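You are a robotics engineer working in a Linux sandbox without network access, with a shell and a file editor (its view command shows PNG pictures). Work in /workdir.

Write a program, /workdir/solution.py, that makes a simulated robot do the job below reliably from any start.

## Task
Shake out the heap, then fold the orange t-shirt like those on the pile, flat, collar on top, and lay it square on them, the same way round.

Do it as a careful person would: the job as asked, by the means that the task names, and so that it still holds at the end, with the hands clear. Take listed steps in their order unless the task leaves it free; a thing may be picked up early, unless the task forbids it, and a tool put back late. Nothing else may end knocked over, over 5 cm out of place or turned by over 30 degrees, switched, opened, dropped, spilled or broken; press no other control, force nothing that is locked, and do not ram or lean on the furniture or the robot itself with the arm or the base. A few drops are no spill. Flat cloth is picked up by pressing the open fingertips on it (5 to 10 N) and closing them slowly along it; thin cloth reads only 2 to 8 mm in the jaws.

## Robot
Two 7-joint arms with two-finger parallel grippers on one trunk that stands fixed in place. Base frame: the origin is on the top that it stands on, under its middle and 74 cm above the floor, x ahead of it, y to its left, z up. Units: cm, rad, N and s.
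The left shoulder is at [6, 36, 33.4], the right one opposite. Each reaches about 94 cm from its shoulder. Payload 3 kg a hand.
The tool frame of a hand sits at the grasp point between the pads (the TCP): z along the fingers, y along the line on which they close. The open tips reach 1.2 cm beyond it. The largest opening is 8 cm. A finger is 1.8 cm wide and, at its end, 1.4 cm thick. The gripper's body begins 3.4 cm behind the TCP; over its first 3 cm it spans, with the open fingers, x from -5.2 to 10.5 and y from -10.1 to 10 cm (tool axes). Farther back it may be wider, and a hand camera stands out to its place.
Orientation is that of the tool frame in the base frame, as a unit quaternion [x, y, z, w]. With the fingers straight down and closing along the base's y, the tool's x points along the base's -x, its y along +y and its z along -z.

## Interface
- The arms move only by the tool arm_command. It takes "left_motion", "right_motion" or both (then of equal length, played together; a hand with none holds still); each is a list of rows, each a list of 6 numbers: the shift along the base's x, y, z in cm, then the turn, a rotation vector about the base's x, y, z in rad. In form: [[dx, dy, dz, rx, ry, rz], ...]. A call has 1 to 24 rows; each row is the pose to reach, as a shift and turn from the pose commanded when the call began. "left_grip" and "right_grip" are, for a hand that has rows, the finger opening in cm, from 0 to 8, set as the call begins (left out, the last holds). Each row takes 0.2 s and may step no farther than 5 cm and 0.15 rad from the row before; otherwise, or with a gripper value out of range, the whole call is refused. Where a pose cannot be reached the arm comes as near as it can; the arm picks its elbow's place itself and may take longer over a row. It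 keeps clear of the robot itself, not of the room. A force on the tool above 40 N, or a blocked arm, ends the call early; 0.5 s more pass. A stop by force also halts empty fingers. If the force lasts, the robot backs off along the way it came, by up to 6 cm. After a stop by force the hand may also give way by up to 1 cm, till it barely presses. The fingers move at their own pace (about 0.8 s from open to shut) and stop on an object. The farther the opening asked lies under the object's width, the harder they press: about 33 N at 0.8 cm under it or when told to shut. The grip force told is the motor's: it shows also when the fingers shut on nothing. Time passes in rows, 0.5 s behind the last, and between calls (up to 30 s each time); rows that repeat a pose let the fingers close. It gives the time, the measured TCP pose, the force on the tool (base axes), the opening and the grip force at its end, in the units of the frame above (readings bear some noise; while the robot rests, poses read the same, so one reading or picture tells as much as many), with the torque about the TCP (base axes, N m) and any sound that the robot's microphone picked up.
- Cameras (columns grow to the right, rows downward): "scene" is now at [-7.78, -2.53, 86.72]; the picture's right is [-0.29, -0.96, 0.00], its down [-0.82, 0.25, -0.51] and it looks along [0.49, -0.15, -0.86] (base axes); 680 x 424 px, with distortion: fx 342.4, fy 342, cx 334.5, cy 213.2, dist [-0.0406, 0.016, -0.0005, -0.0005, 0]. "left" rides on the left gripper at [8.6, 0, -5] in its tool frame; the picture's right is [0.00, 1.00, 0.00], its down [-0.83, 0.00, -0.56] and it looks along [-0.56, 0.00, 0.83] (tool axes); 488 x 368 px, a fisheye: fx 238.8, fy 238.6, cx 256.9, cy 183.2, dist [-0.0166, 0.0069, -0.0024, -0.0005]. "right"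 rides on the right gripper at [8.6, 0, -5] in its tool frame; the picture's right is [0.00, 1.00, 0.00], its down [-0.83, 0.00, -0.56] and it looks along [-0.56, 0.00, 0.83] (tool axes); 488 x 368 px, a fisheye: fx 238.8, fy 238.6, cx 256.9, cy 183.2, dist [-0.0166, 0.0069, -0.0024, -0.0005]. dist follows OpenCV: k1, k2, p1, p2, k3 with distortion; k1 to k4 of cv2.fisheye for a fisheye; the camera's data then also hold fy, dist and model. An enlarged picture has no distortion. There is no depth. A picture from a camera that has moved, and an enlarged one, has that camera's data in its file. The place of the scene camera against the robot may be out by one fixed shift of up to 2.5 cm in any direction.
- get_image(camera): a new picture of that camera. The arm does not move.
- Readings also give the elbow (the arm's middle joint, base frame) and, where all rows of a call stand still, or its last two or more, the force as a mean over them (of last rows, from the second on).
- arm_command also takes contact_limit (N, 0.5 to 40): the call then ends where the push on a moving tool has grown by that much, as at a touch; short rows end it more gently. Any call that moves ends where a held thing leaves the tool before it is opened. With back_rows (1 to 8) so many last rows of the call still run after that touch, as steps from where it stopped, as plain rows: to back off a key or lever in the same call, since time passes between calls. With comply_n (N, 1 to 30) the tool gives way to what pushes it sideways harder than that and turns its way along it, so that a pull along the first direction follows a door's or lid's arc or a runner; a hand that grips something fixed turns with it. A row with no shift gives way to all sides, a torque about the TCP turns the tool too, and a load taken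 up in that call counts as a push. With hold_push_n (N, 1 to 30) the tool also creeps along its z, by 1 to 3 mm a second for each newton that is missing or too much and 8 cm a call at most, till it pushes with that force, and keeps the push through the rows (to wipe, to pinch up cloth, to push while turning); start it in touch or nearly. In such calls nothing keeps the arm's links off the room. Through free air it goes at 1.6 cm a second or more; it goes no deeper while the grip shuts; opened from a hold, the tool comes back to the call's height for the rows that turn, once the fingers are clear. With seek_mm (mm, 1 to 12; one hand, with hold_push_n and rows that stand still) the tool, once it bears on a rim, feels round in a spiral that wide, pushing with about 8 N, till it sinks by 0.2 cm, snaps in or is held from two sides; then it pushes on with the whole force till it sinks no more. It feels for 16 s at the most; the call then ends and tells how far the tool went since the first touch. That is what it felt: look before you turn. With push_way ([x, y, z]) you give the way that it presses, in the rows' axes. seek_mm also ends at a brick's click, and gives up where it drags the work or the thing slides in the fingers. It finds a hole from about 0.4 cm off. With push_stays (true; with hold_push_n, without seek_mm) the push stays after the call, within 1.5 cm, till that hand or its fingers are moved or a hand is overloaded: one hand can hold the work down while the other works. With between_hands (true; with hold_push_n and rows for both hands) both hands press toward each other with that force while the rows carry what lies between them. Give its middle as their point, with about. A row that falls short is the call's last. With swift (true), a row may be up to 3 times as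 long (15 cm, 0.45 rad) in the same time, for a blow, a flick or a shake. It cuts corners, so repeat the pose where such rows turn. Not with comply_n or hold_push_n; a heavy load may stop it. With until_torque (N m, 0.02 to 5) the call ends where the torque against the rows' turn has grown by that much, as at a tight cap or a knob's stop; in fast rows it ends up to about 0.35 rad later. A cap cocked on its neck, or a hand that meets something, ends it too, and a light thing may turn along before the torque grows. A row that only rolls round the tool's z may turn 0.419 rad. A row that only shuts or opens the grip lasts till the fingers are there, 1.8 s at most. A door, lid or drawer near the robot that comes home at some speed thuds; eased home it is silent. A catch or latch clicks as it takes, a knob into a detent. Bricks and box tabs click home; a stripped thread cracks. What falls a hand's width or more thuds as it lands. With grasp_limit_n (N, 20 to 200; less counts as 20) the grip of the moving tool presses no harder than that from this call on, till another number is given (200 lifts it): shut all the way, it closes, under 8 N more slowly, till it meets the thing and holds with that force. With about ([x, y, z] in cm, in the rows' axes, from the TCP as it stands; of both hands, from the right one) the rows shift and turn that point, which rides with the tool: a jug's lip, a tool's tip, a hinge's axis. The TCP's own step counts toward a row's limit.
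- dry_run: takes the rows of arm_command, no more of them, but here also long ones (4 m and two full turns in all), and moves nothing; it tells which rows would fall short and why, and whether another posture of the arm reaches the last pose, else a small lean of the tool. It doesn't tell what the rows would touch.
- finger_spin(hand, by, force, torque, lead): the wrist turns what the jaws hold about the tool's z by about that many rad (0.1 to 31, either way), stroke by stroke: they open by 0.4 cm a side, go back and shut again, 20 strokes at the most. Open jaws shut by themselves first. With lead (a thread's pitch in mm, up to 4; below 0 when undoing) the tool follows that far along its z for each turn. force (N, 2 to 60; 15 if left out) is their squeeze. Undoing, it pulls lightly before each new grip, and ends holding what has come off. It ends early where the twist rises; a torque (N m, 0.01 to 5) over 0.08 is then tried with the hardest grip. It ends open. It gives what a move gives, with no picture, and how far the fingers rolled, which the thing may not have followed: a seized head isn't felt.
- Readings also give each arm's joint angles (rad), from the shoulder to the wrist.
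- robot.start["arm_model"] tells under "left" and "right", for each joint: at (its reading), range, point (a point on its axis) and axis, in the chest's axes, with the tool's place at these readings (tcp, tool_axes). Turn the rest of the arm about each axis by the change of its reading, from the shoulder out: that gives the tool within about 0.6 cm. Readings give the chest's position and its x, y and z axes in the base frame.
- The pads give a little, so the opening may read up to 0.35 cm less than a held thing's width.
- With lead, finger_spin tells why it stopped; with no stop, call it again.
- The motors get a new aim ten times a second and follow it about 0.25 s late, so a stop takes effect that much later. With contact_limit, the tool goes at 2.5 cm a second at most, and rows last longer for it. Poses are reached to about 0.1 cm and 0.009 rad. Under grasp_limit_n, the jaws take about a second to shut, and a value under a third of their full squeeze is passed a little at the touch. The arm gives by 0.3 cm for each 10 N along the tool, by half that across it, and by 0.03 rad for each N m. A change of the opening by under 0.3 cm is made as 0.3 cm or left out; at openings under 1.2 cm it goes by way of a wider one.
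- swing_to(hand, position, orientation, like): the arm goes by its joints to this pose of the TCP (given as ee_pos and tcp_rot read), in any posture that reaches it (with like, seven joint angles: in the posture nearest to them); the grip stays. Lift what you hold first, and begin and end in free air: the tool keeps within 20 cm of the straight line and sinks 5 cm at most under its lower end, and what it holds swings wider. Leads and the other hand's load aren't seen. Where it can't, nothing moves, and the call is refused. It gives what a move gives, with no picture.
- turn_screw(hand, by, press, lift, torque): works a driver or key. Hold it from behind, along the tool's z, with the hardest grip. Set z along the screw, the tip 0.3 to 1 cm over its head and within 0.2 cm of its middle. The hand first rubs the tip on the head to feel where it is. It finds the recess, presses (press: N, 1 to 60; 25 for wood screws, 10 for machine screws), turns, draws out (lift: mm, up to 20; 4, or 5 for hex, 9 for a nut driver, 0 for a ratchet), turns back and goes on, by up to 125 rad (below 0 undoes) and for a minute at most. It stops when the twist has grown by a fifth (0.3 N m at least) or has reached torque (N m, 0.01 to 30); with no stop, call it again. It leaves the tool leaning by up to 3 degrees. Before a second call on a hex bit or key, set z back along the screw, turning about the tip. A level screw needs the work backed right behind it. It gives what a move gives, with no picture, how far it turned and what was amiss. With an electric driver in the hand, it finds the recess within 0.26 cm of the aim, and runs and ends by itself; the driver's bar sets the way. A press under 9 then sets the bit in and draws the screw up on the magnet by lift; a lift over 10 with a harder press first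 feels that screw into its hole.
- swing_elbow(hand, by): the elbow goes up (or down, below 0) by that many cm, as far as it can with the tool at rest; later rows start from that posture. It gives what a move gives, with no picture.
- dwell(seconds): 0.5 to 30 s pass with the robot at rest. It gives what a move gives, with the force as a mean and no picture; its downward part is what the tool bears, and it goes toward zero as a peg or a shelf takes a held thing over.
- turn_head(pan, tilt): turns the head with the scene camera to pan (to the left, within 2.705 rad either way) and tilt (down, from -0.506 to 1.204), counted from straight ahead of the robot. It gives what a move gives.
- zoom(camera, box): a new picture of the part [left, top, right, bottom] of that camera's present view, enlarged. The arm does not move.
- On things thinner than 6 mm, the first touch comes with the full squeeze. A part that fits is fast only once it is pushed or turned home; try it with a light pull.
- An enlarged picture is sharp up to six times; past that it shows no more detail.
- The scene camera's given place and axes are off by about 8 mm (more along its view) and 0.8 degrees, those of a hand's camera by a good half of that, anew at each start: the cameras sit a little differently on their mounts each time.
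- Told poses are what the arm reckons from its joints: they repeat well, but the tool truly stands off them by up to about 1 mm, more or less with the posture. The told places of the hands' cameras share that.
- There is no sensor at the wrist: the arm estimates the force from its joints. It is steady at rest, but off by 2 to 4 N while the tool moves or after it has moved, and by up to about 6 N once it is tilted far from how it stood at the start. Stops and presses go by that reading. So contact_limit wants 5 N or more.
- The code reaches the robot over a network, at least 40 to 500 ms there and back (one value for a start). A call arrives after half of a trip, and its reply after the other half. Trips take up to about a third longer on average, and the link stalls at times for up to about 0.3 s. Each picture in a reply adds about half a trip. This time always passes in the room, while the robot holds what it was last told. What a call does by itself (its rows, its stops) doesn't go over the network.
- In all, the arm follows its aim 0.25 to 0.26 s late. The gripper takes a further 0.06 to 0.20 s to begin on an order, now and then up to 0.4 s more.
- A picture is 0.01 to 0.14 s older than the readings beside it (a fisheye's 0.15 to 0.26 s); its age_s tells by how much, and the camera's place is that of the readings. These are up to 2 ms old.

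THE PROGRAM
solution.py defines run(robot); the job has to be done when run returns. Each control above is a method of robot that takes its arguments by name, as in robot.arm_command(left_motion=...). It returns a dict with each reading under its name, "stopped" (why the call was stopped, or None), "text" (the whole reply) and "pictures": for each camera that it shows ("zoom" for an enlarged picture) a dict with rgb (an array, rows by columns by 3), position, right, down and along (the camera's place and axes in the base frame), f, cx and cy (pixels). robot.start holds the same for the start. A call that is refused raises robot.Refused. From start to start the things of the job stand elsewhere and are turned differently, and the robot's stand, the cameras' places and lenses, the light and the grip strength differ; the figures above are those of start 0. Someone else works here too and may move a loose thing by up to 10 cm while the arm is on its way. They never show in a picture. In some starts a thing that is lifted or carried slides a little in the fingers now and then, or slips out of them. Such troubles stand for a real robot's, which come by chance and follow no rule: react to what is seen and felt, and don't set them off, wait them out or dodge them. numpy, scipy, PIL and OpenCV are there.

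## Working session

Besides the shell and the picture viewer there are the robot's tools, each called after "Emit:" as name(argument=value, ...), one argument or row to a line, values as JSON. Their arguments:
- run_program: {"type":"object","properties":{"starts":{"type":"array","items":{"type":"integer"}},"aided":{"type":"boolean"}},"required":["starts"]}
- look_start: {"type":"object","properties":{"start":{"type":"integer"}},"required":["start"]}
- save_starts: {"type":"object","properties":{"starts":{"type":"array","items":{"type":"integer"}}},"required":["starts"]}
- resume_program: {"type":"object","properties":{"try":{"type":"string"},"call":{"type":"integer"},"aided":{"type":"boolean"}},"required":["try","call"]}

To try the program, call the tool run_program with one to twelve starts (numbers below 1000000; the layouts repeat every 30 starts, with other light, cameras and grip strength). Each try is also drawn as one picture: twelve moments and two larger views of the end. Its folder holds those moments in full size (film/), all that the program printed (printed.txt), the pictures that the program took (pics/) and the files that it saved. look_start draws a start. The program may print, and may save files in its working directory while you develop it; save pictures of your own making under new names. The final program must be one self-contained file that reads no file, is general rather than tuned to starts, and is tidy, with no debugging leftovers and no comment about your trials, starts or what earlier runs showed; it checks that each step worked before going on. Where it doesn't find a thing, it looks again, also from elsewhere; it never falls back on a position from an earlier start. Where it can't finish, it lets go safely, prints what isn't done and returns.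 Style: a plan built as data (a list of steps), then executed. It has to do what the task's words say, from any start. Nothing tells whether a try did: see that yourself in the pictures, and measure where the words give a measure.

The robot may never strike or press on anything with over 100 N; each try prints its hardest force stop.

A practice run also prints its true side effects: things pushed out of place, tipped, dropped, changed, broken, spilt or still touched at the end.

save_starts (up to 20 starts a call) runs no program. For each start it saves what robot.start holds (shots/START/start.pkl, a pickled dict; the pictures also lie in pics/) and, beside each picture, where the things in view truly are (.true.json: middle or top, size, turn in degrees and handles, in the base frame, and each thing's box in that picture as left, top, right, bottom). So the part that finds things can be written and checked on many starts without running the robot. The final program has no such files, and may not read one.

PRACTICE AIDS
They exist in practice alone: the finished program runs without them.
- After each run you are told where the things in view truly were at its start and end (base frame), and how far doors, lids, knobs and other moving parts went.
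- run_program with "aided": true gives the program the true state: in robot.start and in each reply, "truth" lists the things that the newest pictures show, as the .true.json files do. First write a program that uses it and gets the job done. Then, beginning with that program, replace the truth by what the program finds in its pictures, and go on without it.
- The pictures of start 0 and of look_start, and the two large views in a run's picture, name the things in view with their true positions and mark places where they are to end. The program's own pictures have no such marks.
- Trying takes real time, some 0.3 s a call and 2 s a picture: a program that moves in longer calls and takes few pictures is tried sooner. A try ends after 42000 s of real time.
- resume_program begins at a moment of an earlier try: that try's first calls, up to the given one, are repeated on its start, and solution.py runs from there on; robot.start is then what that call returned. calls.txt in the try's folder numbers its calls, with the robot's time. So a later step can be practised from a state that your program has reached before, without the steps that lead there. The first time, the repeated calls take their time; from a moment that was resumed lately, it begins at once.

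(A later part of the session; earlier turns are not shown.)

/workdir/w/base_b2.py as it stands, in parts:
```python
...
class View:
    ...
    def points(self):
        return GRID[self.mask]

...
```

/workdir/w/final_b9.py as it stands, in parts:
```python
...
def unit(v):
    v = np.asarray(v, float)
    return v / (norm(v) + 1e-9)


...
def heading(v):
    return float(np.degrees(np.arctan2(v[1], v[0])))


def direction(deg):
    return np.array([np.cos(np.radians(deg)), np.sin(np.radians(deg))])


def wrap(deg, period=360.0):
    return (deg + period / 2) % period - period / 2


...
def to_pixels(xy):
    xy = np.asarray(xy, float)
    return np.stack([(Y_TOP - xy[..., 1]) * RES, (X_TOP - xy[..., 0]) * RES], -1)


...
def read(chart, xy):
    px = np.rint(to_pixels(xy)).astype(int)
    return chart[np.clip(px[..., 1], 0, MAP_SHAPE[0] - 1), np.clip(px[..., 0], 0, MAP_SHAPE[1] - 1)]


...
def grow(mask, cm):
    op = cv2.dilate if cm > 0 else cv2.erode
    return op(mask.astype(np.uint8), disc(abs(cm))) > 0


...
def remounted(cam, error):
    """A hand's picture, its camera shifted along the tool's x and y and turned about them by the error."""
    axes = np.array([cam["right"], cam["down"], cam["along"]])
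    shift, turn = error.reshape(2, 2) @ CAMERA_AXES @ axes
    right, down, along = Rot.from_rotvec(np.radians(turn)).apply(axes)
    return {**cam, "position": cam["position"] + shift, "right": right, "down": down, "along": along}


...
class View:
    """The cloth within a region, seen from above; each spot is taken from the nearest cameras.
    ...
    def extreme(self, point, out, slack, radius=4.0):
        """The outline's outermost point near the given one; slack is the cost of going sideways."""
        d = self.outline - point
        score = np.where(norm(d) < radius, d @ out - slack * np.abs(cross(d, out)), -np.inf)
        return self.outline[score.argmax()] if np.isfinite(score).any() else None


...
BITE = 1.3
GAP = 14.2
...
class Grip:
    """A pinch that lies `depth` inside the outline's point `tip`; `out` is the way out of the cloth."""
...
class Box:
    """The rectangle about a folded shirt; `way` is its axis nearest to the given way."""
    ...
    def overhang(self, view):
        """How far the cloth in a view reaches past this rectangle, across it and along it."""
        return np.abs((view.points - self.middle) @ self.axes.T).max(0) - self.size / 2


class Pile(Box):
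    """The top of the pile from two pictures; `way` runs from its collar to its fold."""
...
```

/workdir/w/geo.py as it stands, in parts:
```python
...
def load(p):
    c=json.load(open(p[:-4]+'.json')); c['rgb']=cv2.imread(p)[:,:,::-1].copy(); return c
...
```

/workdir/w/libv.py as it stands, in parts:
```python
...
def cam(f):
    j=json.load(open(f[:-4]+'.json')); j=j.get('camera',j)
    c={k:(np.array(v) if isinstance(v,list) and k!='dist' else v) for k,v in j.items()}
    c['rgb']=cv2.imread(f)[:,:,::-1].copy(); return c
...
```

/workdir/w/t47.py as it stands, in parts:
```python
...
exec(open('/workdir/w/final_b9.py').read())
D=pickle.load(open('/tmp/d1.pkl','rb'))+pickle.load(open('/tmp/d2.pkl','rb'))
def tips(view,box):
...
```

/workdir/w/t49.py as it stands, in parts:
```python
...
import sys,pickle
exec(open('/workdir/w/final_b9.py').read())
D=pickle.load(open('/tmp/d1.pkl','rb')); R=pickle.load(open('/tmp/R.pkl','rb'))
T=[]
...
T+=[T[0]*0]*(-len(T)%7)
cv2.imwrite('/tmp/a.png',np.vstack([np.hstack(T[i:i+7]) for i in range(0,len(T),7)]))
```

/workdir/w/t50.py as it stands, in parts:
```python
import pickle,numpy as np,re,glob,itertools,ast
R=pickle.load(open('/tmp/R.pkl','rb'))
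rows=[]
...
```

```bash
cd /workdir/w; cat > t51.py <<'E'
from libv import *
import sys,pickle,types
exec(open('/workdir/w/final_b9.py').read())
D=pickle.load(open('/tmp/d1.pkl','rb'))+pickle.load(open('/tmp/d2.pkl','rb')); R=pickle.load(open('/tmp/R.pkl','rb'))
def tips(view,box):
    o=(view.outline-box.middle)@box.axes.T; out=[]
    for sd in(-1,1):
        k=(sd*o[:,0]>2)&(sd*o[:,0]<8.2); q=o[k]; top=q[q[:,1]>q[:,1].max()-0.4]; out.append(top.mean(0))
    return box.middle+np.array(out)@box.axes
def grips(view,box,cams,reg,thick,opening):
    end = view.points[(view.points - box.middle) @ box.way < 5 - box.length / 2]
    middle = box.middle - box.way * box.length / 2 + box.across * np.median((end - box.middle) @ box.across)
    out=[]
    for c,side in zip(cams,(-1,1)):
        g=Grip(middle + side * box.across * GAP / 2, -box.way, BITE * opening / 4, 3.0, opening=opening)
        close=View([c],reg,0.4+thick); tip=close.extreme(g.tip,g.out,g.slack,3.5)
        out.append(g.tip+g.out*((tip-g.tip)@g.out))
    return np.array(out)
Q=[];T=[]; used=set()
for e in D:
    rr=[i for i,r in enumerate(R) if r['run']==e['run'] and r['s']==e['s'] and i not in used]
    if e['bad'] or not rr: continue
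    used.add(rr[0]); r=dict(R[rr[0]])
    def C(f):
        c=cam(f); return remounted(c,e['err'][f[:-4].split('_')[-1]]) if e['run']>'021' else c
    cs=[C(f) for f in e['files']]
    p0=Pile(cs[6:8],(1,12)); reg=e['region']&~grow(p0.view.mask,3)
    st=View(cs[0:2],reg,.7); sb=Box(st,np.array([0,-1.])); pk=View(cs[4:6],reg,1.2); b=Box(pk,sb.way)
    try: g1=grips(st,sb,cs[2:4],reg,.25,4); g2=grips(pk,b,cs[8:10],reg,.8,4.5)
    except Exception as x: print(e['s'],x); continue
    t0,t1=tips(st,sb),tips(pk,b); A=heading(sb.across)
    r['hem']=wrap(heading(g1[1]-g1[0])-A); r['fang']=wrap(heading(g2[1]-g2[0])-A); r['t0']=wrap(heading(t0[1]-t0[0])-A); r['t1']=wrap(heading(t1[1]-t1[0])-A)
    r['cc']=(t1.mean(0)-g2.mean(0))@unit(g2[1]-g2[0]); r['lat1']=(g1.mean(0)-sb.middle)@sb.across; r['lat2']=(g2.mean(0)-sb.middle)@sb.across
    r['drag']=(t0.mean(0)-t1.mean(0))@sb.way
    Q.append(r); print(r['run'],r['s'],' '.join(f'{k} {r[k]:+.1f}' for k in 'col rot hem t0 c0 lat1 | fang t1 cc lat2 tipmove drag'.split() if k!='|'))
    U,V=np.meshgrid(np.arange(-24,24,.16),np.arange(-11,11,.16)); xy=sb.middle+U[...,None]*sb.way+V[...,None]*sb.across; px=to_pixels(xy).astype(np.float32)
    t=np.vstack([cv2.remap(v.rgb,px[...,0],px[...,1],cv2.INTER_CUBIC)[:,:,::-1] for v in(st,pk)]).copy()
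    for g,dy in((g1,0),(g2,138)):
        for p in g:
            o=(p-sb.middle)@sb.axes.T; cv2.circle(t,(int((o[1]+24)/.16),int((o[0]+11)/.16)+dy),2,(255,0,0),-1)
    cv2.putText(t,'%s hem%+.0f col%+.1f'%(r['s'],r['hem'],r['col']),(2,150),0,.5,(0,0,0),2); T.append((r['hem'],t))
pickle.dump(Q,open('/tmp/Q.pkl','wb'))
T=[t for _,t in sorted(T,key=lambda a:a[0])]; T=T[:5]+T[len(T)//2-2:len(T)//2+3]+T[-10:]
cv2.imwrite('/tmp/a.png',np.vstack([np.hstack(T[i:i+5]) for i in range(0,len(T),5)]))
E
python3 t51.py; cat > t52.py <<'E'
import pickle,numpy as np,itertools
R=pickle.load(open('/tmp/Q.pkl','rb'))
for r in R: r['rel']=r['col']-r['stackmid']-(0.35 if r['run']=='024' else 0)
K=[k for k in R[0] if k not in('run','s')]; X={k:np.array([r[k] for r in R]) for k in K}
for k in 'col rel rot hem t0 c0 lat1 fang t1 cc lat2 tipmove drag'.split(): print(f"{k:9s} mean {X[k].mean():+.2f} sd {X[k].std():.2f}",*(f"r({t}) {np.corrcoef(X[k],X[t])[0,1]:+.2f}" for t in('col','rel','hem','cc')))
for tgt,F in(('col','hem t0 c0 lat1 fang t1 cc lat2 tipmove drag'),('col','hem t0 c0 lat1 sang sy'),('cc','hem t0 c0 lat1 sang sy'),('fang','hem t0 c0 lat1 sang sy'),('tipmove','hem t0 c0 lat1 sang sy'),('lat2','hem t0 c0 lat1 sang sy')):
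  res=[]
  for n in(1,2,3):
    for ks in itertools.combinations(F.split(),n):
        A=np.c_[np.ones(len(R)),np.array([X[k] for k in ks]).T]; H=A@np.linalg.pinv(A); e=(X[tgt]-H@X[tgt])/(1-np.diag(H))
        res.append((n,e.std(),ks,(np.linalg.pinv(A)@X[tgt]).round(2)))
  print(tgt,'sd',X[tgt].std().round(2))
  for n in(1,2,3):
    for r in sorted([r for r in res if r[0]==n],key=lambda r:r[1])[:2]: print('  ',r[1].round(2),r[2],r[3])
E
python3 t52.py
```

```text
020 36 col +3.9 rot +10.6 hem +5.0 t0 -11.5 c0 +1.7 lat1 +0.4 fang +9.0 t1 -8.5 cc +3.4 lat2 +1.4 tipmove +0.9 drag +4.3
020 37 col -0.7 rot -0.0 hem -2.5 t0 -4.0 c0 -0.6 lat1 +0.4 fang -0.5 t1 +8.3 cc -1.1 lat2 +0.1 tipmove -1.9 drag +5.2
020 38 col -0.3 rot +0.0 hem +0.6 t0 -4.9 c0 +2.3 lat1 +0.1 fang +5.7 t1 -1.4 cc +0.5 lat2 +0.6 tipmove -0.9 drag +2.5
020 39 col +1.3 rot +5.4 hem -0.7 t0 -6.5 c0 -2.7 lat1 +0.6 fang +10.5 t1 -3.9 cc +2.5 lat2 +0.9 tipmove -0.6 drag +2.7
020 40 col +2.4 rot +9.9 hem +4.1 t0 -6.3 c0 +1.7 lat1 +1.3 fang +7.1 t1 -5.1 cc +0.0 lat2 +2.7 tipmove -1.0 drag +5.8
020 42 col +1.9 rot +2.2 hem -3.2 t0 -2.3 c0 +0.8 lat1 +0.3 fang +1.8 t1 -1.1 cc +0.6 lat2 -0.2 tipmove -0.1 drag +3.7
020 43 col +0.5 rot -3.7 hem -4.1 t0 -0.6 c0 +0.6 lat1 +0.2 fang -0.1 t1 +0.4 cc +1.2 lat2 -1.6 tipmove -0.9 drag +4.1
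020 43 col -0.6 rot -5.6 hem -2.7 t0 +0.4 c0 +0.6 lat1 -0.4 fang -4.8 t1 +1.3 cc -1.0 lat2 -0.9 tipmove -0.4 drag +1.9
020 44 col +4.9 rot +13.2 hem +5.9 t0 -4.4 c0 +0.5 lat1 +0.7 fang +12.9 t1 -2.2 cc +4.3 lat2 +1.8 tipmove +1.3 drag +2.8
020 45 col +2.3 rot +3.5 hem -2.5 t0 -0.3 c0 -0.6 lat1 -0.1 fang +3.6 t1 +2.6 cc +1.7 lat2 +0.6 tipmove -0.7 drag +1.8
020 47 col +2.5 rot +4.0 hem +6.4 t0 -4.1 c0 +0.2 lat1 +0.5 fang +11.4 t1 +1.0 cc +4.0 lat2 +1.7 tipmove +1.1 drag +3.4
022 24 col +0.2 rot +0.0 hem -0.5 t0 -0.3 c0 +0.4 lat1 -0.3 fang +3.5 t1 -0.0 cc +1.8 lat2 +0.6 tipmove +0.7 drag +6.7
022 25 col -1.5 rot -2.7 hem -3.2 t0 -2.8 c0 +0.5 lat1 +0.5 fang +1.8 t1 +0.8 cc +0.2 lat2 -0.4 tipmove -1.3 drag +2.4
022 26 col -1.4 rot -3.6 hem +0.4 t0 -1.7 c0 -0.7 lat1 +0.4 fang +2.5 t1 -1.6 cc +0.6 lat2 +0.3 tipmove +0.7 drag +1.7
022 27 col +2.2 rot +2.1 hem -2.0 t0 -1.1 c0 +1.0 lat1 +0.5 fang +3.0 t1 +0.7 cc +2.1 lat2 -0.4 tipmove -0.6 drag +1.4
022 28 col -1.5 rot -2.7 hem -1.7 t0 -2.4 c0 +1.3 lat1 +0.3 fang +0.3 t1 +3.4 cc -1.2 lat2 -0.0 tipmove -2.7 drag +3.6
022 29 col -1.3 rot -4.1 hem -5.2 t0 -5.6 c0 +0.7 lat1 +1.0 fang +0.8 t1 +4.8 cc -2.0 lat2 -1.0 tipmove -4.0 drag +6.2
022 49 col -1.1 rot -5.4 hem +0.1 t0 -0.8 c0 +0.8 lat1 -0.2 fang +5.2 t1 +3.5 cc +1.3 lat2 +0.6 tipmove -1.0 drag +1.2
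022 50 col +0.6 rot +0.0 hem +2.3 t0 -3.2 c0 -0.2 lat1 +0.2 fang +6.4 t1 +1.1 cc +1.8 lat2 +0.6 tipmove +0.1 drag +2.6
022 51 col +4.1 rot +6.2 hem -0.1 t0 -3.0 c0 +0.7 lat1 +0.1 fang +8.0 t1 -0.0 cc +3.6 lat2 +0.7 tipmove +0.3 drag +1.8
022 52 col +2.4 rot +4.3 hem +0.6 t0 -3.9 c0 +0.8 lat1 +0.3 fang +7.6 t1 -0.9 cc +3.0 lat2 +0.9 tipmove +0.0 drag +2.5
022 53 col +2.2 rot +3.6 hem -0.8 t0 -2.5 c0 +0.3 lat1 +0.4 fang +5.2 t1 -2.6 cc +3.0 lat2 +0.1 tipmove +0.6 drag +1.2
023 60 col +1.8 rot +1.8 hem -0.2 t0 -5.2 c0 +1.0 lat1 +0.3 fang +4.9 t1 -1.4 cc +3.0 lat2 -0.4 tipmove -0.4 drag +1.7
023 61 col +1.4 rot +1.3 hem -2.8 t0 -3.4 c0 +0.7 lat1 +0.2 fang +3.3 t1 -0.9 cc +1.4 lat2 +0.0 tipmove -0.6 drag +2.3
023 62 col +2.7 rot +3.6 hem +3.4 t0 -3.2 c0 -0.5 lat1 +0.1 fang +6.4 t1 -2.7 cc +2.8 lat2 -0.2 tipmove +0.5 drag +1.7
023 62 col +0.0 rot -1.6 hem +1.6 t0 -1.6 c0 -0.6 lat1 -0.0 fang +5.6 t1 +1.4 cc +0.4 lat2 +0.8 tipmove -0.4 drag +2.3
023 63 col +0.9 rot +2.2 hem +0.0 t0 -4.1 c0 +0.2 lat1 +0.0 fang +4.1 t1 -1.3 cc +1.1 lat2 +0.0 tipmove -0.7 drag +1.0
023 64 col -0.3 rot +0.0 hem -2.3 t0 -3.5 c0 +0.6 lat1 +0.3 fang +1.7 t1 +0.8 cc -0.0 lat2 +0.4 tipmove -0.9 drag +2.4
023 65 col +2.5 rot +2.7 hem -0.5 t0 -3.7 c0 +0.6 lat1 +0.4 fang +2.5 t1 -3.2 cc +2.1 lat2 -0.1 tipmove +0.5 drag +5.5
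023 66 col +2.5 rot +3.5 hem +0.5 t0 -1.6 c0 +0.8 lat1 +0.1 fang +4.5 t1 -0.8 cc +3.4 lat2 -0.6 tipmove +0.3 drag +4.2
023 67 col +0.1 rot -0.0 hem -0.6 t0 -2.1 c0 +0.2 lat1 +0.3 fang +1.4 t1 +0.5 cc -0.4 lat2 +0.5 tipmove -0.7 drag +1.3
023 68 col +0.0 rot +0.2 hem +3.2 t0 -1.7 c0 -1.0 lat1 -0.0 fang +8.3 t1 +2.5 cc +0.9 lat2 +1.6 tipmove +0.2 drag +1.9
023 69 col +0.2 rot +0.0 hem -0.2 t0 -2.9 c0 +0.9 lat1 +0.2 fang +7.9 t1 +1.0 cc +1.9 lat2 +1.9 tipmove -0.2 drag +1.9
023 70 col +2.9 rot +6.0 hem -1.8 t0 -3.8 c0 +1.0 lat1 +0.2 fang +6.3 t1 -0.1 cc +2.7 lat2 +0.5 tipmove -0.3 drag +2.2
023 71 col +0.7 rot +3.6 hem +0.3 t0 -3.2 c0 +0.6 lat1 -0.0 fang +2.3 t1 -0.6 cc +0.2 lat2 +0.7 tipmove -0.6 drag +4.5
024 72 col +0.4 rot -3.1 hem -1.3 t0 -1.8 c0 +0.4 lat1 -0.1 fang +1.7 t1 +2.6 cc -0.5 lat2 -0.4 tipmove -1.9 drag +3.5
024 73 col +0.9 rot +0.0 hem -1.8 t0 -3.1 c0 +1.1 lat1 +0.0 fang +7.3 t1 +5.2 cc +1.2 lat2 +1.2 tipmove -1.5 drag +2.3
024 74 col -1.1 rot -2.4 hem -0.8 t0 -5.1 c0 +0.3 lat1 +0.2 fang +3.2 t1 +1.4 cc -0.7 lat2 +1.2 tipmove -1.1 drag +2.6
024 75 col +4.4 rot +5.5 hem -1.4 t0 -5.1 c0 +1.3 lat1 +0.5 fang +4.6 t1 -1.2 cc +1.9 lat2 +0.3 tipmove -0.8 drag +4.2
024 76 col -0.0 rot -1.8 hem +0.0 t0 -3.3 c0 +0.1 lat1 +0.1 fang +5.1 t1 +0.2 cc +1.2 lat2 +0.1 tipmove -0.8 drag +3.4
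024 77 col +0.3 rot +0.0 hem -0.4 t0 -3.1 c0 +0.2 lat1 +0.3 fang +4.6 t1 +4.8 cc -0.9 lat2 +1.4 tipmove -1.3 drag +5.9
024 78 col +0.8 rot -3.2 hem -0.0 t0 -3.7 c0 +0.7 lat1 +0.2 fang +2.0 t1 +2.3 cc +0.2 lat2 +0.5 tipmove -0.7 drag +1.3
024 79 col +3.5 rot +5.8 hem +1.4 t0 -1.1 c0 -0.5 lat1 -0.1 fang +10.5 t1 +3.4 cc +2.8 lat2 +1.4 tipmove +0.7 drag +2.3
024 80 col +1.3 rot -0.0 hem -1.2 t0 -2.0 c0 +0.6 lat1 +0.3 fang +6.9 t1 +3.0 cc +1.2 lat2 +1.4 tipmove -0.7 drag +2.9
024 81 col -1.7 rot -4.8 hem -1.7 t0 -2.3 c0 +0.9 lat1 +0.1 fang +5.3 t1 +3.1 cc +1.1 lat2 +0.2 tipmove -1.7 drag +3.4
024 82 col +3.8 rot +7.6 hem -1.0 t0 -2.5 c0 +0.8 lat1 +0.1 fang +6.0 t1 +2.8 cc +1.2 lat2 +1.7 tipmove -0.3 drag +3.0
col       mean +1.10 sd 1.72 r(col) +1.00 r(rel) +0.95 r(hem) +0.42 r(cc) +0.74
rel       mean +0.85 sd 1.44 r(col) +0.95 r(rel) +1.00 r(hem) +0.50 r(cc) +0.68
rot       mean +1.40 sd 4.21 r(col) +0.88 r(rel) +0.94 r(hem) +0.54 r(cc) +0.64
hem       mean -0.25 sd 2.43 r(col) +0.42 r(rel) +0.50 r(hem) +1.00 r(cc) +0.52
t0        mean -3.14 sd 1.99 r(col) -0.27 r(rel) -0.42 r(hem) -0.35 r(cc) -0.15
c0        mean +0.45 sd 0.80 r(col) +0.12 r(rel) +0.16 r(hem) -0.06 r(cc) -0.03
lat1      mean +0.23 sd 0.29 r(col) +0.18 r(rel) +0.30 r(hem) +0.11 r(cc) -0.03
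fang      mean +4.72 sd 3.37 r(col) +0.56 r(rel) +0.62 r(hem) +0.71 r(cc) +0.72
t1        mean +0.51 sd 2.89 r(col) -0.47 r(rel) -0.51 r(hem) -0.44 r(cc) -0.50
cc        mean +1.27 sd 1.49 r(col) +0.74 r(rel) +0.68 r(hem) +0.52 r(cc) +1.00
lat2      mean +0.50 sd 0.85 r(col) +0.30 r(rel) +0.48 r(hem) +0.63 r(cc) +0.22
tipmove   mean -0.52 sd 0.98 r(col) +0.59 r(rel) +0.54 r(hem) +0.64 r(cc) +0.77
drag      mean +2.98 sd 1.44 r(col) -0.02 r(rel) +0.07 r(hem) -0.06 r(cc) -0.24
col sd 1.72
   1.2 ('cc',) [0.02 0.86]
   1.45 ('tipmove',) [1.64 1.04]
   1.18 ('lat1', 'cc') [-0.27  1.19  0.86]
   1.18 ('t0', 'cc') [-0.39 -0.14  0.83]
   1.18 ('c0', 'lat1', 'cc') [-0.36  0.25  1.1   0.87]
   1.18 ('lat1', 'cc', 'lat2') [-0.32  1.06  0.83  0.24]
col sd 1.72
   1.63 ('hem',) [1.18 0.3 ]
   1.72 ('t0',) [ 0.37 -0.23]
   1.64 ('hem', 't0') [ 0.78  0.26 -0.12]
   1.64 ('hem', 'sang') [-11.74   0.32  -0.14]
   1.64 ('hem', 't0', 'sang') [-16.98   0.28  -0.16  -0.19]
   1.66 ('hem', 'lat1', 'sang') [-13.04   0.31   0.85  -0.15]
cc sd 1.49
   1.33 ('hem',) [1.35 0.32]
   1.54 ('sang',) [-1.4  -0.03]
   1.31 ('hem', 'sang') [-17.06   0.35  -0.2 ]
   1.36 ('hem', 'sy') [ 0.87  0.32 -0.04]
   1.34 ('hem', 't0', 'sang') [-1.747e+01  3.500e-01 -1.000e-02 -2.000e-01]
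   1.34 ('hem', 'sang', 'sy') [-17.06   0.35  -0.2   -0.  ]
fang sd 3.37
   2.45 ('hem',) [4.97 0.99]
   3.29 ('t0',) [ 2.8  -0.61]
   2.46 ('hem', 'sang') [23.66  0.96  0.2 ]
   2.48 ('hem', 'sy') [7.87 0.97 0.26]
   2.5 ('hem', 'sang', 'sy') [22.28  0.95  0.16  0.23]
   2.54 ('hem', 't0', 'sy') [ 7.61  0.9  -0.25  0.31]
tipmove sd 0.98
   0.79 ('hem',) [-0.45  0.26]
   1.01 ('sang',) [-10.11  -0.1 ]
   0.72 ('hem', 'sang') [-23.59   0.3   -0.25]
   0.78 ('hem', 'lat1') [-0.25  0.27 -0.86]
   0.69 ('hem', 'lat1', 'sang') [-22.4    0.31  -0.78  -0.24]
   0.71 ('hem', 't0', 'sang') [-20.47   0.32   0.09  -0.22]
lat2 sd 0.85
   0.68 ('hem',) [0.56 0.22]
   0.83 ('sang',) [20.02  0.21]
   0.68 ('hem', 'sang') [11.01  0.2   0.11]
   0.69 ('hem', 'sy') [1.28 0.22 0.07]
   0.69 ('hem', 'sang', 'sy') [10.75  0.2   0.1   0.04]
   0.69 ('hem', 't0', 'sang') [10.34  0.2  -0.02  0.11]
```

View /tmp/a.png

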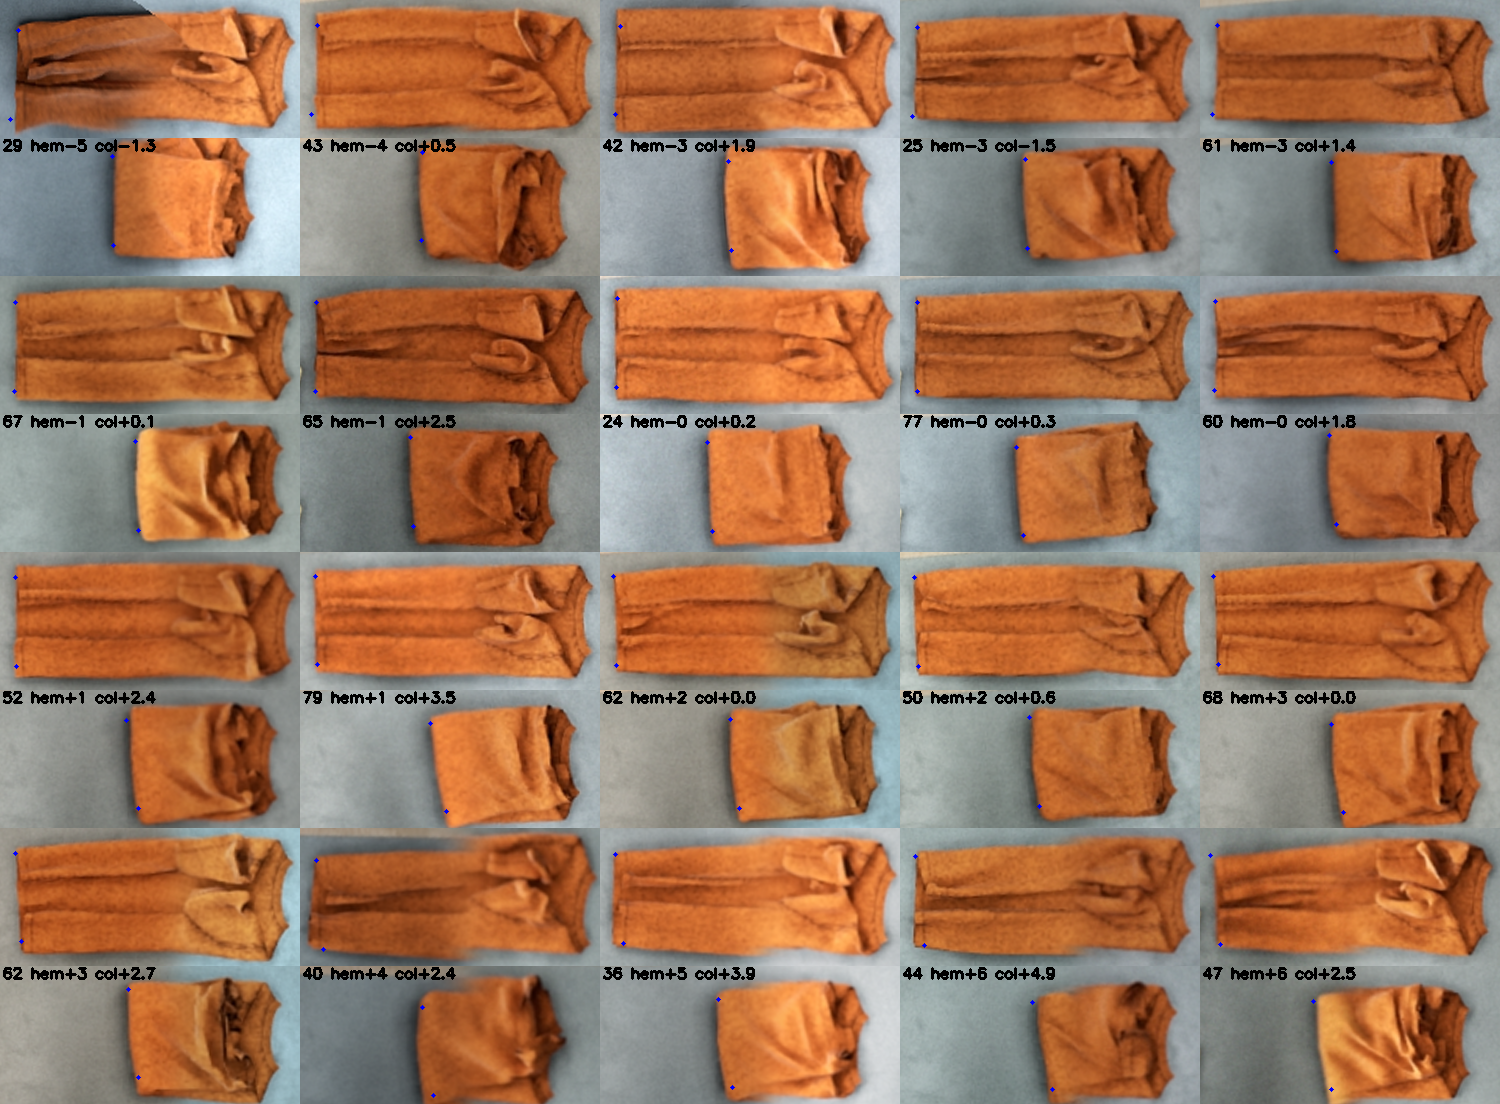

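```bash
cd /workdir/w; python3 seq2.py 024 81
```

```text
(no output)
```

View /tmp/a.png

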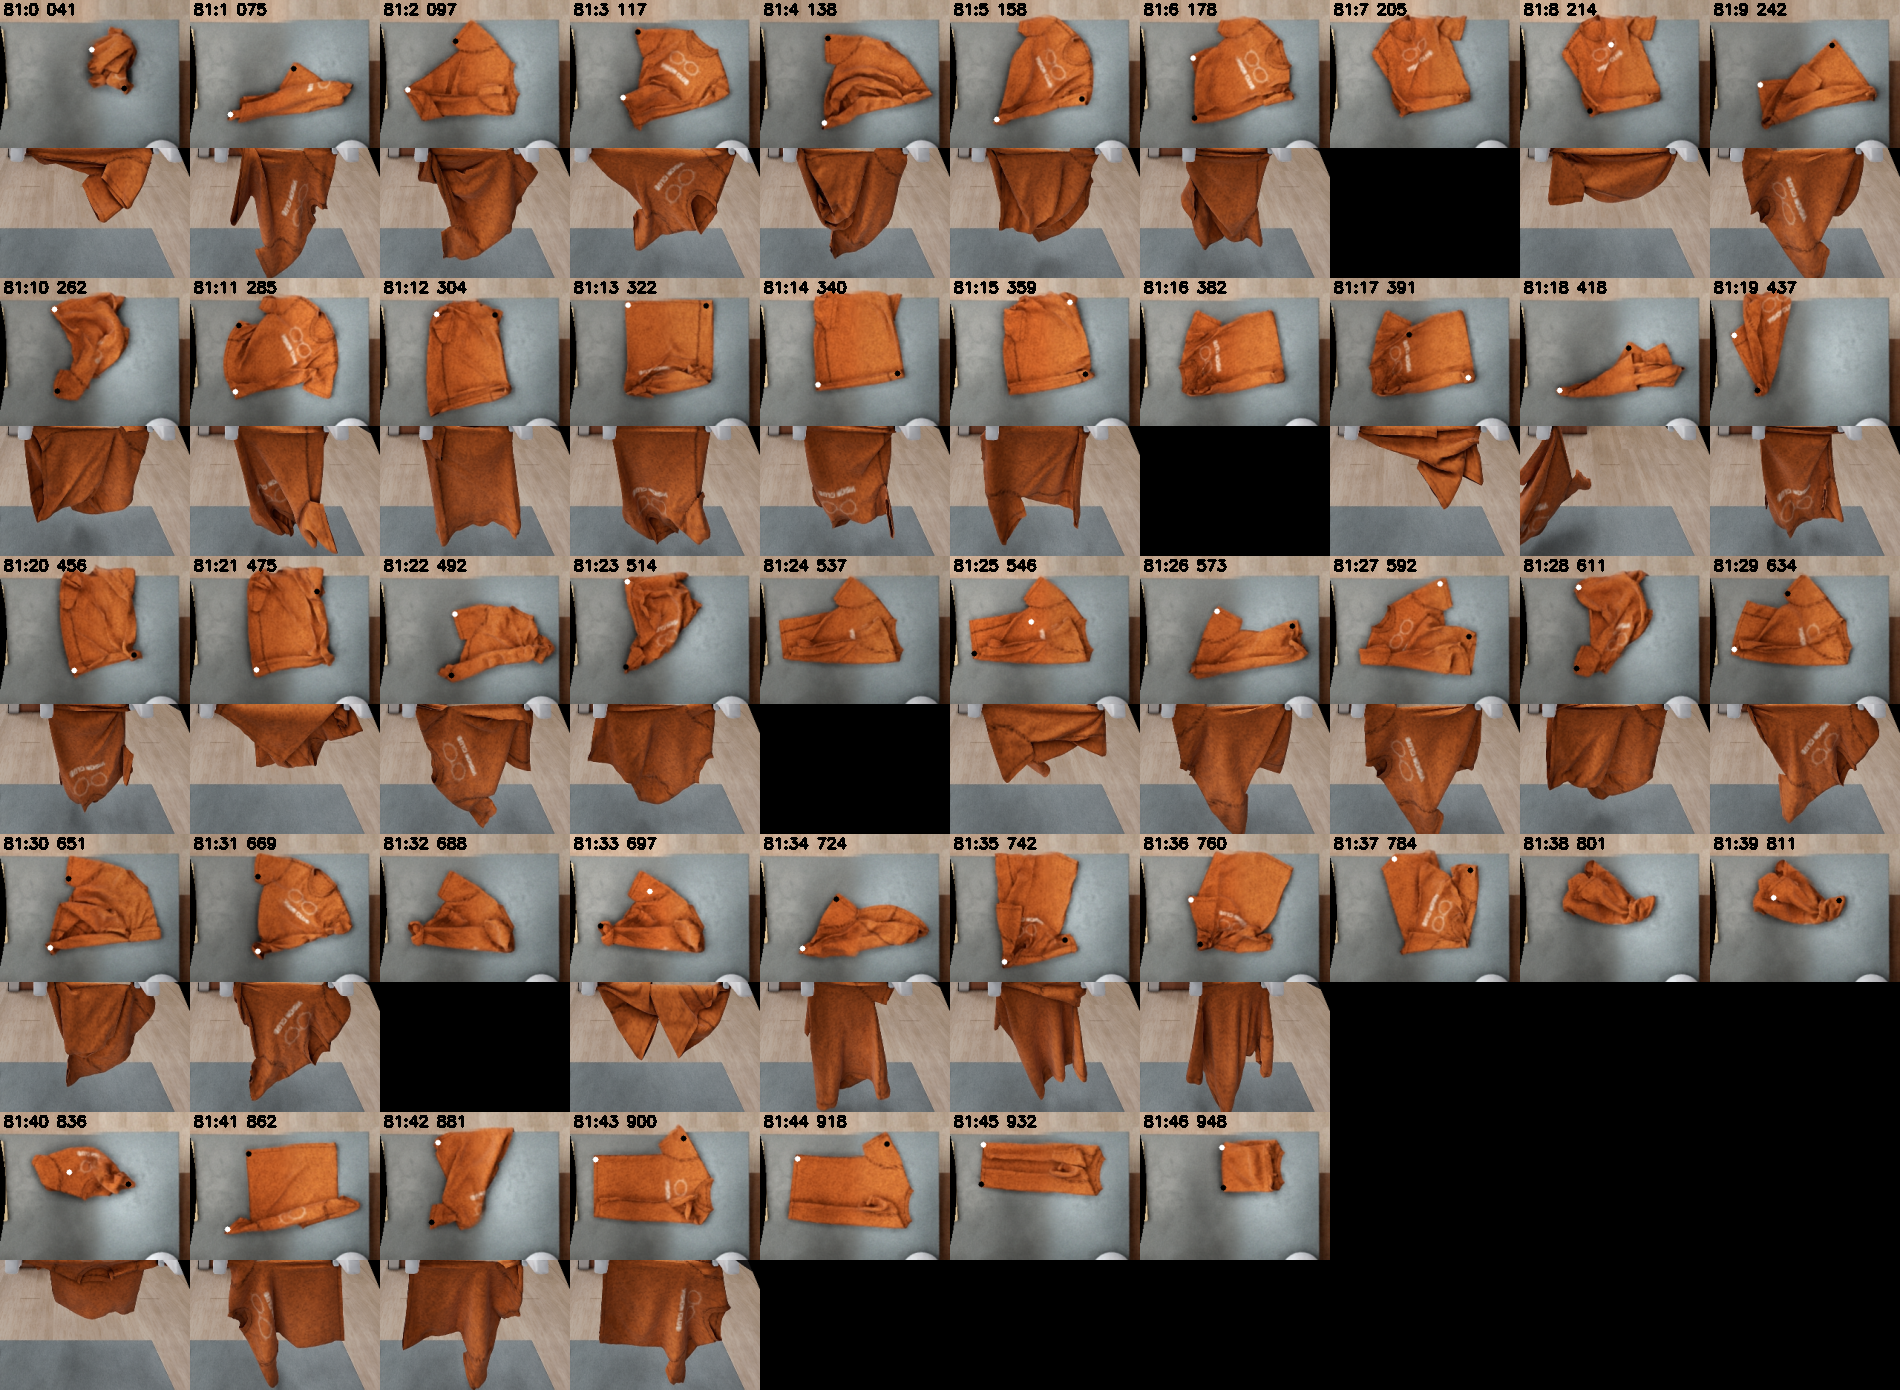

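```bash
cd /workdir/w; cat > t53.py <<'E'
from libv import *
import sys,pickle,time
exec(open('/workdir/w/final_b9.py').read())
D=pickle.load(open('/tmp/d1.pkl','rb'))+pickle.load(open('/tmp/d2.pkl','rb'))
truth={'72':(20.6,39.5),'73':(22.5,31.3),'74':(28.6,37.7),'75':(23.5,25.7),'76':(17.4,27.7),'77':(20.7,28.7),'78':(22.8,31.1),'79':(26,30.4),'80':(21.6,34.3),'81':(27.7,34.2),'82':(26.8,31.6)}
def collar(p):
    marks=p.view.marks
    def crowding(angle):
        along=marks[::2]@direction(angle)
        return (np.abs(along[:,None]-along)<0.8).sum()
    def crowd2(angle):
        along=marks[::2]@direction(angle)
        return np.exp(-(along[:,None]-along)**2).sum()
    out=[]
    for f in(crowding,crowd2):
        a=max(p.angle+np.arange(-15,15.1,.5),key=f); across,way=direction(a-90),direction(a)
        out.append((np.percentile(marks@across,[2,98]).mean()*across+(p.middle@way-p.length/2)*way,a))
    return out
for e in D:
    if e['bad']: continue
    def C(f):
        c=cam(f); return remounted(c,e['err'][f[:-4].split('_')[-1]]) if e['run']>'021' else c
    cs=[C(f) for f in e['files'][6:8]+e['files'][10:12]]
    p0=Pile(cs[:2],(1,12)); p1=Pile(cs[2:],(p0.z+2,p0.z+5))
    t=time.time(); c1=collar(p1); t=time.time()-t; c0=collar(p0)
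    tr='truth %+.1f rel %+.1f'%((truth[e['s']]-p0.middle)@p0.across,(truth[e['s']]-p1.middle)@p0.across) if e['s'] in truth else ''
    print(e['run'],e['s'],len(p1.view.marks),'pile',*['%+.1f/%+.0f'%((c-p0.middle)@p0.across,a-p0.angle) for c,a in c0],'stack',*['%+.1f/%+.0f'%((c-p0.middle)@p0.across,a-p0.angle) for c,a in c1],'rel %+.1f'%((c1[1][0]-p1.middle)@p0.across),'over',p0.overhang(p1.view).round(1),tr,'%.2fs'%t)
E
python3 t53.py
```

```text
020 36 385 pile -0.1/-0 +0.2/+0 stack +3.7/+11 +3.7/+11 rel +4.0 over [1.4 1.4]  0.01s
020 37 346 pile +0.0/-0 +0.0/-0 stack -1.1/-3 -0.7/-1 rel -0.3 over [1.5 1. ]  0.00s
020 38 425 pile +0.1/+0 +0.2/+1 stack -0.3/+0 -0.2/+1 rel -0.5 over [1.5 1.7]  0.01s
020 39 201 pile +0.2/+0 +0.3/+0 stack +1.6/+6 +1.5/+6 rel +1.4 over [0.6 1.5]  0.00s
020 40 277 pile -0.2/-2 +0.2/+0 stack +2.3/+10 +2.2/+10 rel +3.0 over [2.2 0.5]  0.00s
020 42 335 pile -0.0/+0 +0.1/+0 stack +2.1/+4 +1.9/+3 rel +1.4 over [2.  1.7]  0.00s
020 43 343 pile -0.7/-2 +0.0/+0 stack +0.9/-3 +0.7/-4 rel -0.3 over [2.5 1.9]  0.00s
020 43 345 pile -0.8/-2 -0.1/+0 stack +0.0/-3 -0.6/-5 rel -1.3 over [1.4 1.8]  0.00s
020 44 418 pile +0.9/+4 +0.1/+0 stack +4.5/+14 +4.5/+14 rel +3.9 over [1.5 0.9]  0.01s
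020 45 354 pile +0.1/+0 +0.1/+0 stack +2.3/+4 +2.2/+4 rel +1.5 over [1.8 1.8]  0.00s
020 47 323 pile -0.2/-2 +0.2/+0 stack +2.6/+4 +2.6/+4 rel +2.1 over [1.  1.8]  0.00s
022 24 363 pile +0.3/+0 +0.2/+0 stack +0.4/-1 +0.5/-0 rel +0.1 over [1.5 1.1]  0.01s
022 25 485 pile -0.2/-0 -0.1/+0 stack -1.2/-0 -1.6/-2 rel -1.2 over [1.3 1.6]  0.01s
022 26 377 pile +0.6/+2 +0.1/+0 stack -1.4/-4 -1.2/-3 rel -0.6 over [1.4 0.9]  0.01s
022 27 337 pile +0.8/+3 +0.2/+0 stack +2.5/+3 +2.4/+3 rel +1.5 over [1.6 1.5]  0.00s
022 28 330 pile +0.1/+0 +0.1/+0 stack -1.3/-2 -1.4/-2 rel -0.8 over [1.4 2.1]  0.00s
022 29 503 pile +0.3/+0 +0.2/+0 stack -1.3/-5 -1.1/-4 rel -1.0 over [1.  1.1]  0.01s
022 49 362 pile +0.9/+3 +0.2/+0 stack -1.1/-6 -1.0/-5 rel -0.6 over [1.4 2. ]  0.00s
022 50 244 pile +0.1/+0 +0.2/+0 stack +0.8/-0 +0.7/-1 rel +0.0 over [1.8 0.9]  0.00s
022 51 278 pile -0.1/-0 -0.0/+0 stack +4.0/+7 +4.0/+7 rel +2.8 over [2.1 1.9]  0.00s
022 52 249 pile -0.1/+0 -0.0/+0 stack +2.7/+6 +2.3/+5 rel +2.1 over [1.2 1.8]  0.00s
022 53 256 pile +0.0/+1 +0.0/+1 stack +2.3/+5 +2.2/+4 rel +1.2 over [2.  2.1]  0.00s
023 60 446 pile +0.1/+0 -0.0/+0 stack +1.9/+3 +1.9/+2 rel +1.3 over [1.1 1.8]  0.01s
023 61 416 pile -0.1/+0 +0.0/+0 stack +0.9/-0 +1.2/+1 rel +0.8 over [1.1 0.9]  0.01s
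023 62 331 pile -0.4/-0 +0.1/+1 stack +2.6/+4 +2.7/+5 rel +1.5 over [2.8 1.7]  0.00s
023 62 323 pile -0.3/-0 +0.1/+1 stack +0.2/-1 +0.2/-1 rel +0.0 over [0.9 1.8]  0.00s
023 63 307 pile -0.2/-2 +0.2/+0 stack +1.0/+2 +1.1/+2 rel +1.1 over [0.5 1.8]  0.00s
023 64 339 pile +0.1/+1 +0.1/+1 stack +0.4/+3 +0.2/+2 rel -0.0 over [0.8 2.4]  0.00s
023 65 362 pile +0.4/+0 +0.3/+0 stack +2.8/+3 +2.6/+2 rel +1.9 over [1.6 1.2]  0.01s
023 66 428 pile +0.1/+0 +0.4/+1 stack +2.7/+4 +2.5/+4 rel +1.7 over [1.7 1.3]  0.01s
023 67 377 pile -0.0/-0 +0.1/+0 stack -0.3/-2 +0.2/+0 rel +0.2 over [0.8 1.6]  0.01s
023 68 381 pile +0.1/+1 +0.1/+1 stack +0.5/+4 +0.1/+2 rel -0.2 over [2.3 1.6]  0.01s
023 69 472 pile -0.7/-3 +0.2/+0 stack -0.6/-3 +0.3/+1 rel +1.0 over [1.4 1.5]  0.01s
023 70 340 pile +0.1/-0 +0.2/+0 stack +3.1/+7 +2.9/+6 rel +2.2 over [2.2 1.7]  0.00s
023 71 299 pile +0.9/+3 +0.1/+0 stack +0.5/+3 +0.6/+4 rel +1.3 over [1.3 1.5]  0.00s
024 72 362 pile -0.1/+0 -0.1/+0 stack -0.4/-3 -0.5/-3 rel -0.5 over [1.3 0.6] truth -1.0 rel -1.0 0.01s
024 73 370 pile -0.8/-3 +0.2/+0 stack +0.5/+1 +0.5/+1 rel +0.4 over [0.8 1.4] truth +0.8 rel +0.7 0.01s
024 74 235 pile +1.1/+4 +0.1/+0 stack -1.7/-2 -1.7/-2 rel -0.9 over [1.9 1. ] truth -1.7 rel -0.9 0.00s
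024 75 402 pile +0.1/+0 +0.1/+0 stack +3.7/+6 +3.7/+6 rel +2.7 over [2.1 0.9] truth +3.0 rel +2.0 0.01s
024 76 240 pile -0.2/-2 +0.5/+0 stack -0.5/-2 -0.3/-1 rel +0.2 over [0.7 0.9] truth -0.3 rel +0.1 0.00s
024 77 355 pile +0.2/+0 +0.2/+0 stack -0.5/-1 -0.4/-1 rel +0.2 over [0.6 0.5] truth -0.5 rel +0.2 0.00s
024 78 443 pile +0.3/+2 +0.1/+1 stack +0.2/-2 +0.1/-2 rel -0.1 over [0.7 1.4] truth -0.2 rel -0.4 0.01s
024 79 247 pile +1.1/+3 +0.4/+0 stack +2.7/+6 +2.7/+6 rel +1.9 over [1.5 1.7] truth +2.0 rel +1.2 0.00s
024 80 488 pile -0.2/-1 +0.0/+0 stack +0.5/-1 +0.6/-0 rel +0.5 over [1.1 1.8] truth +0.3 rel +0.2 0.01s
024 81 327 pile -0.2/-0 -0.1/+0 stack -2.4/-4 -2.4/-4 rel -1.1 over [2.5 1.3] truth -2.0 rel -0.7 0.00s
024 82 361 pile -0.2/+0 -0.1/+0 stack +2.9/+8 +2.9/+8 rel +3.1 over [1.8 1.6] truth +2.7 rel +2.8 0.01s
```

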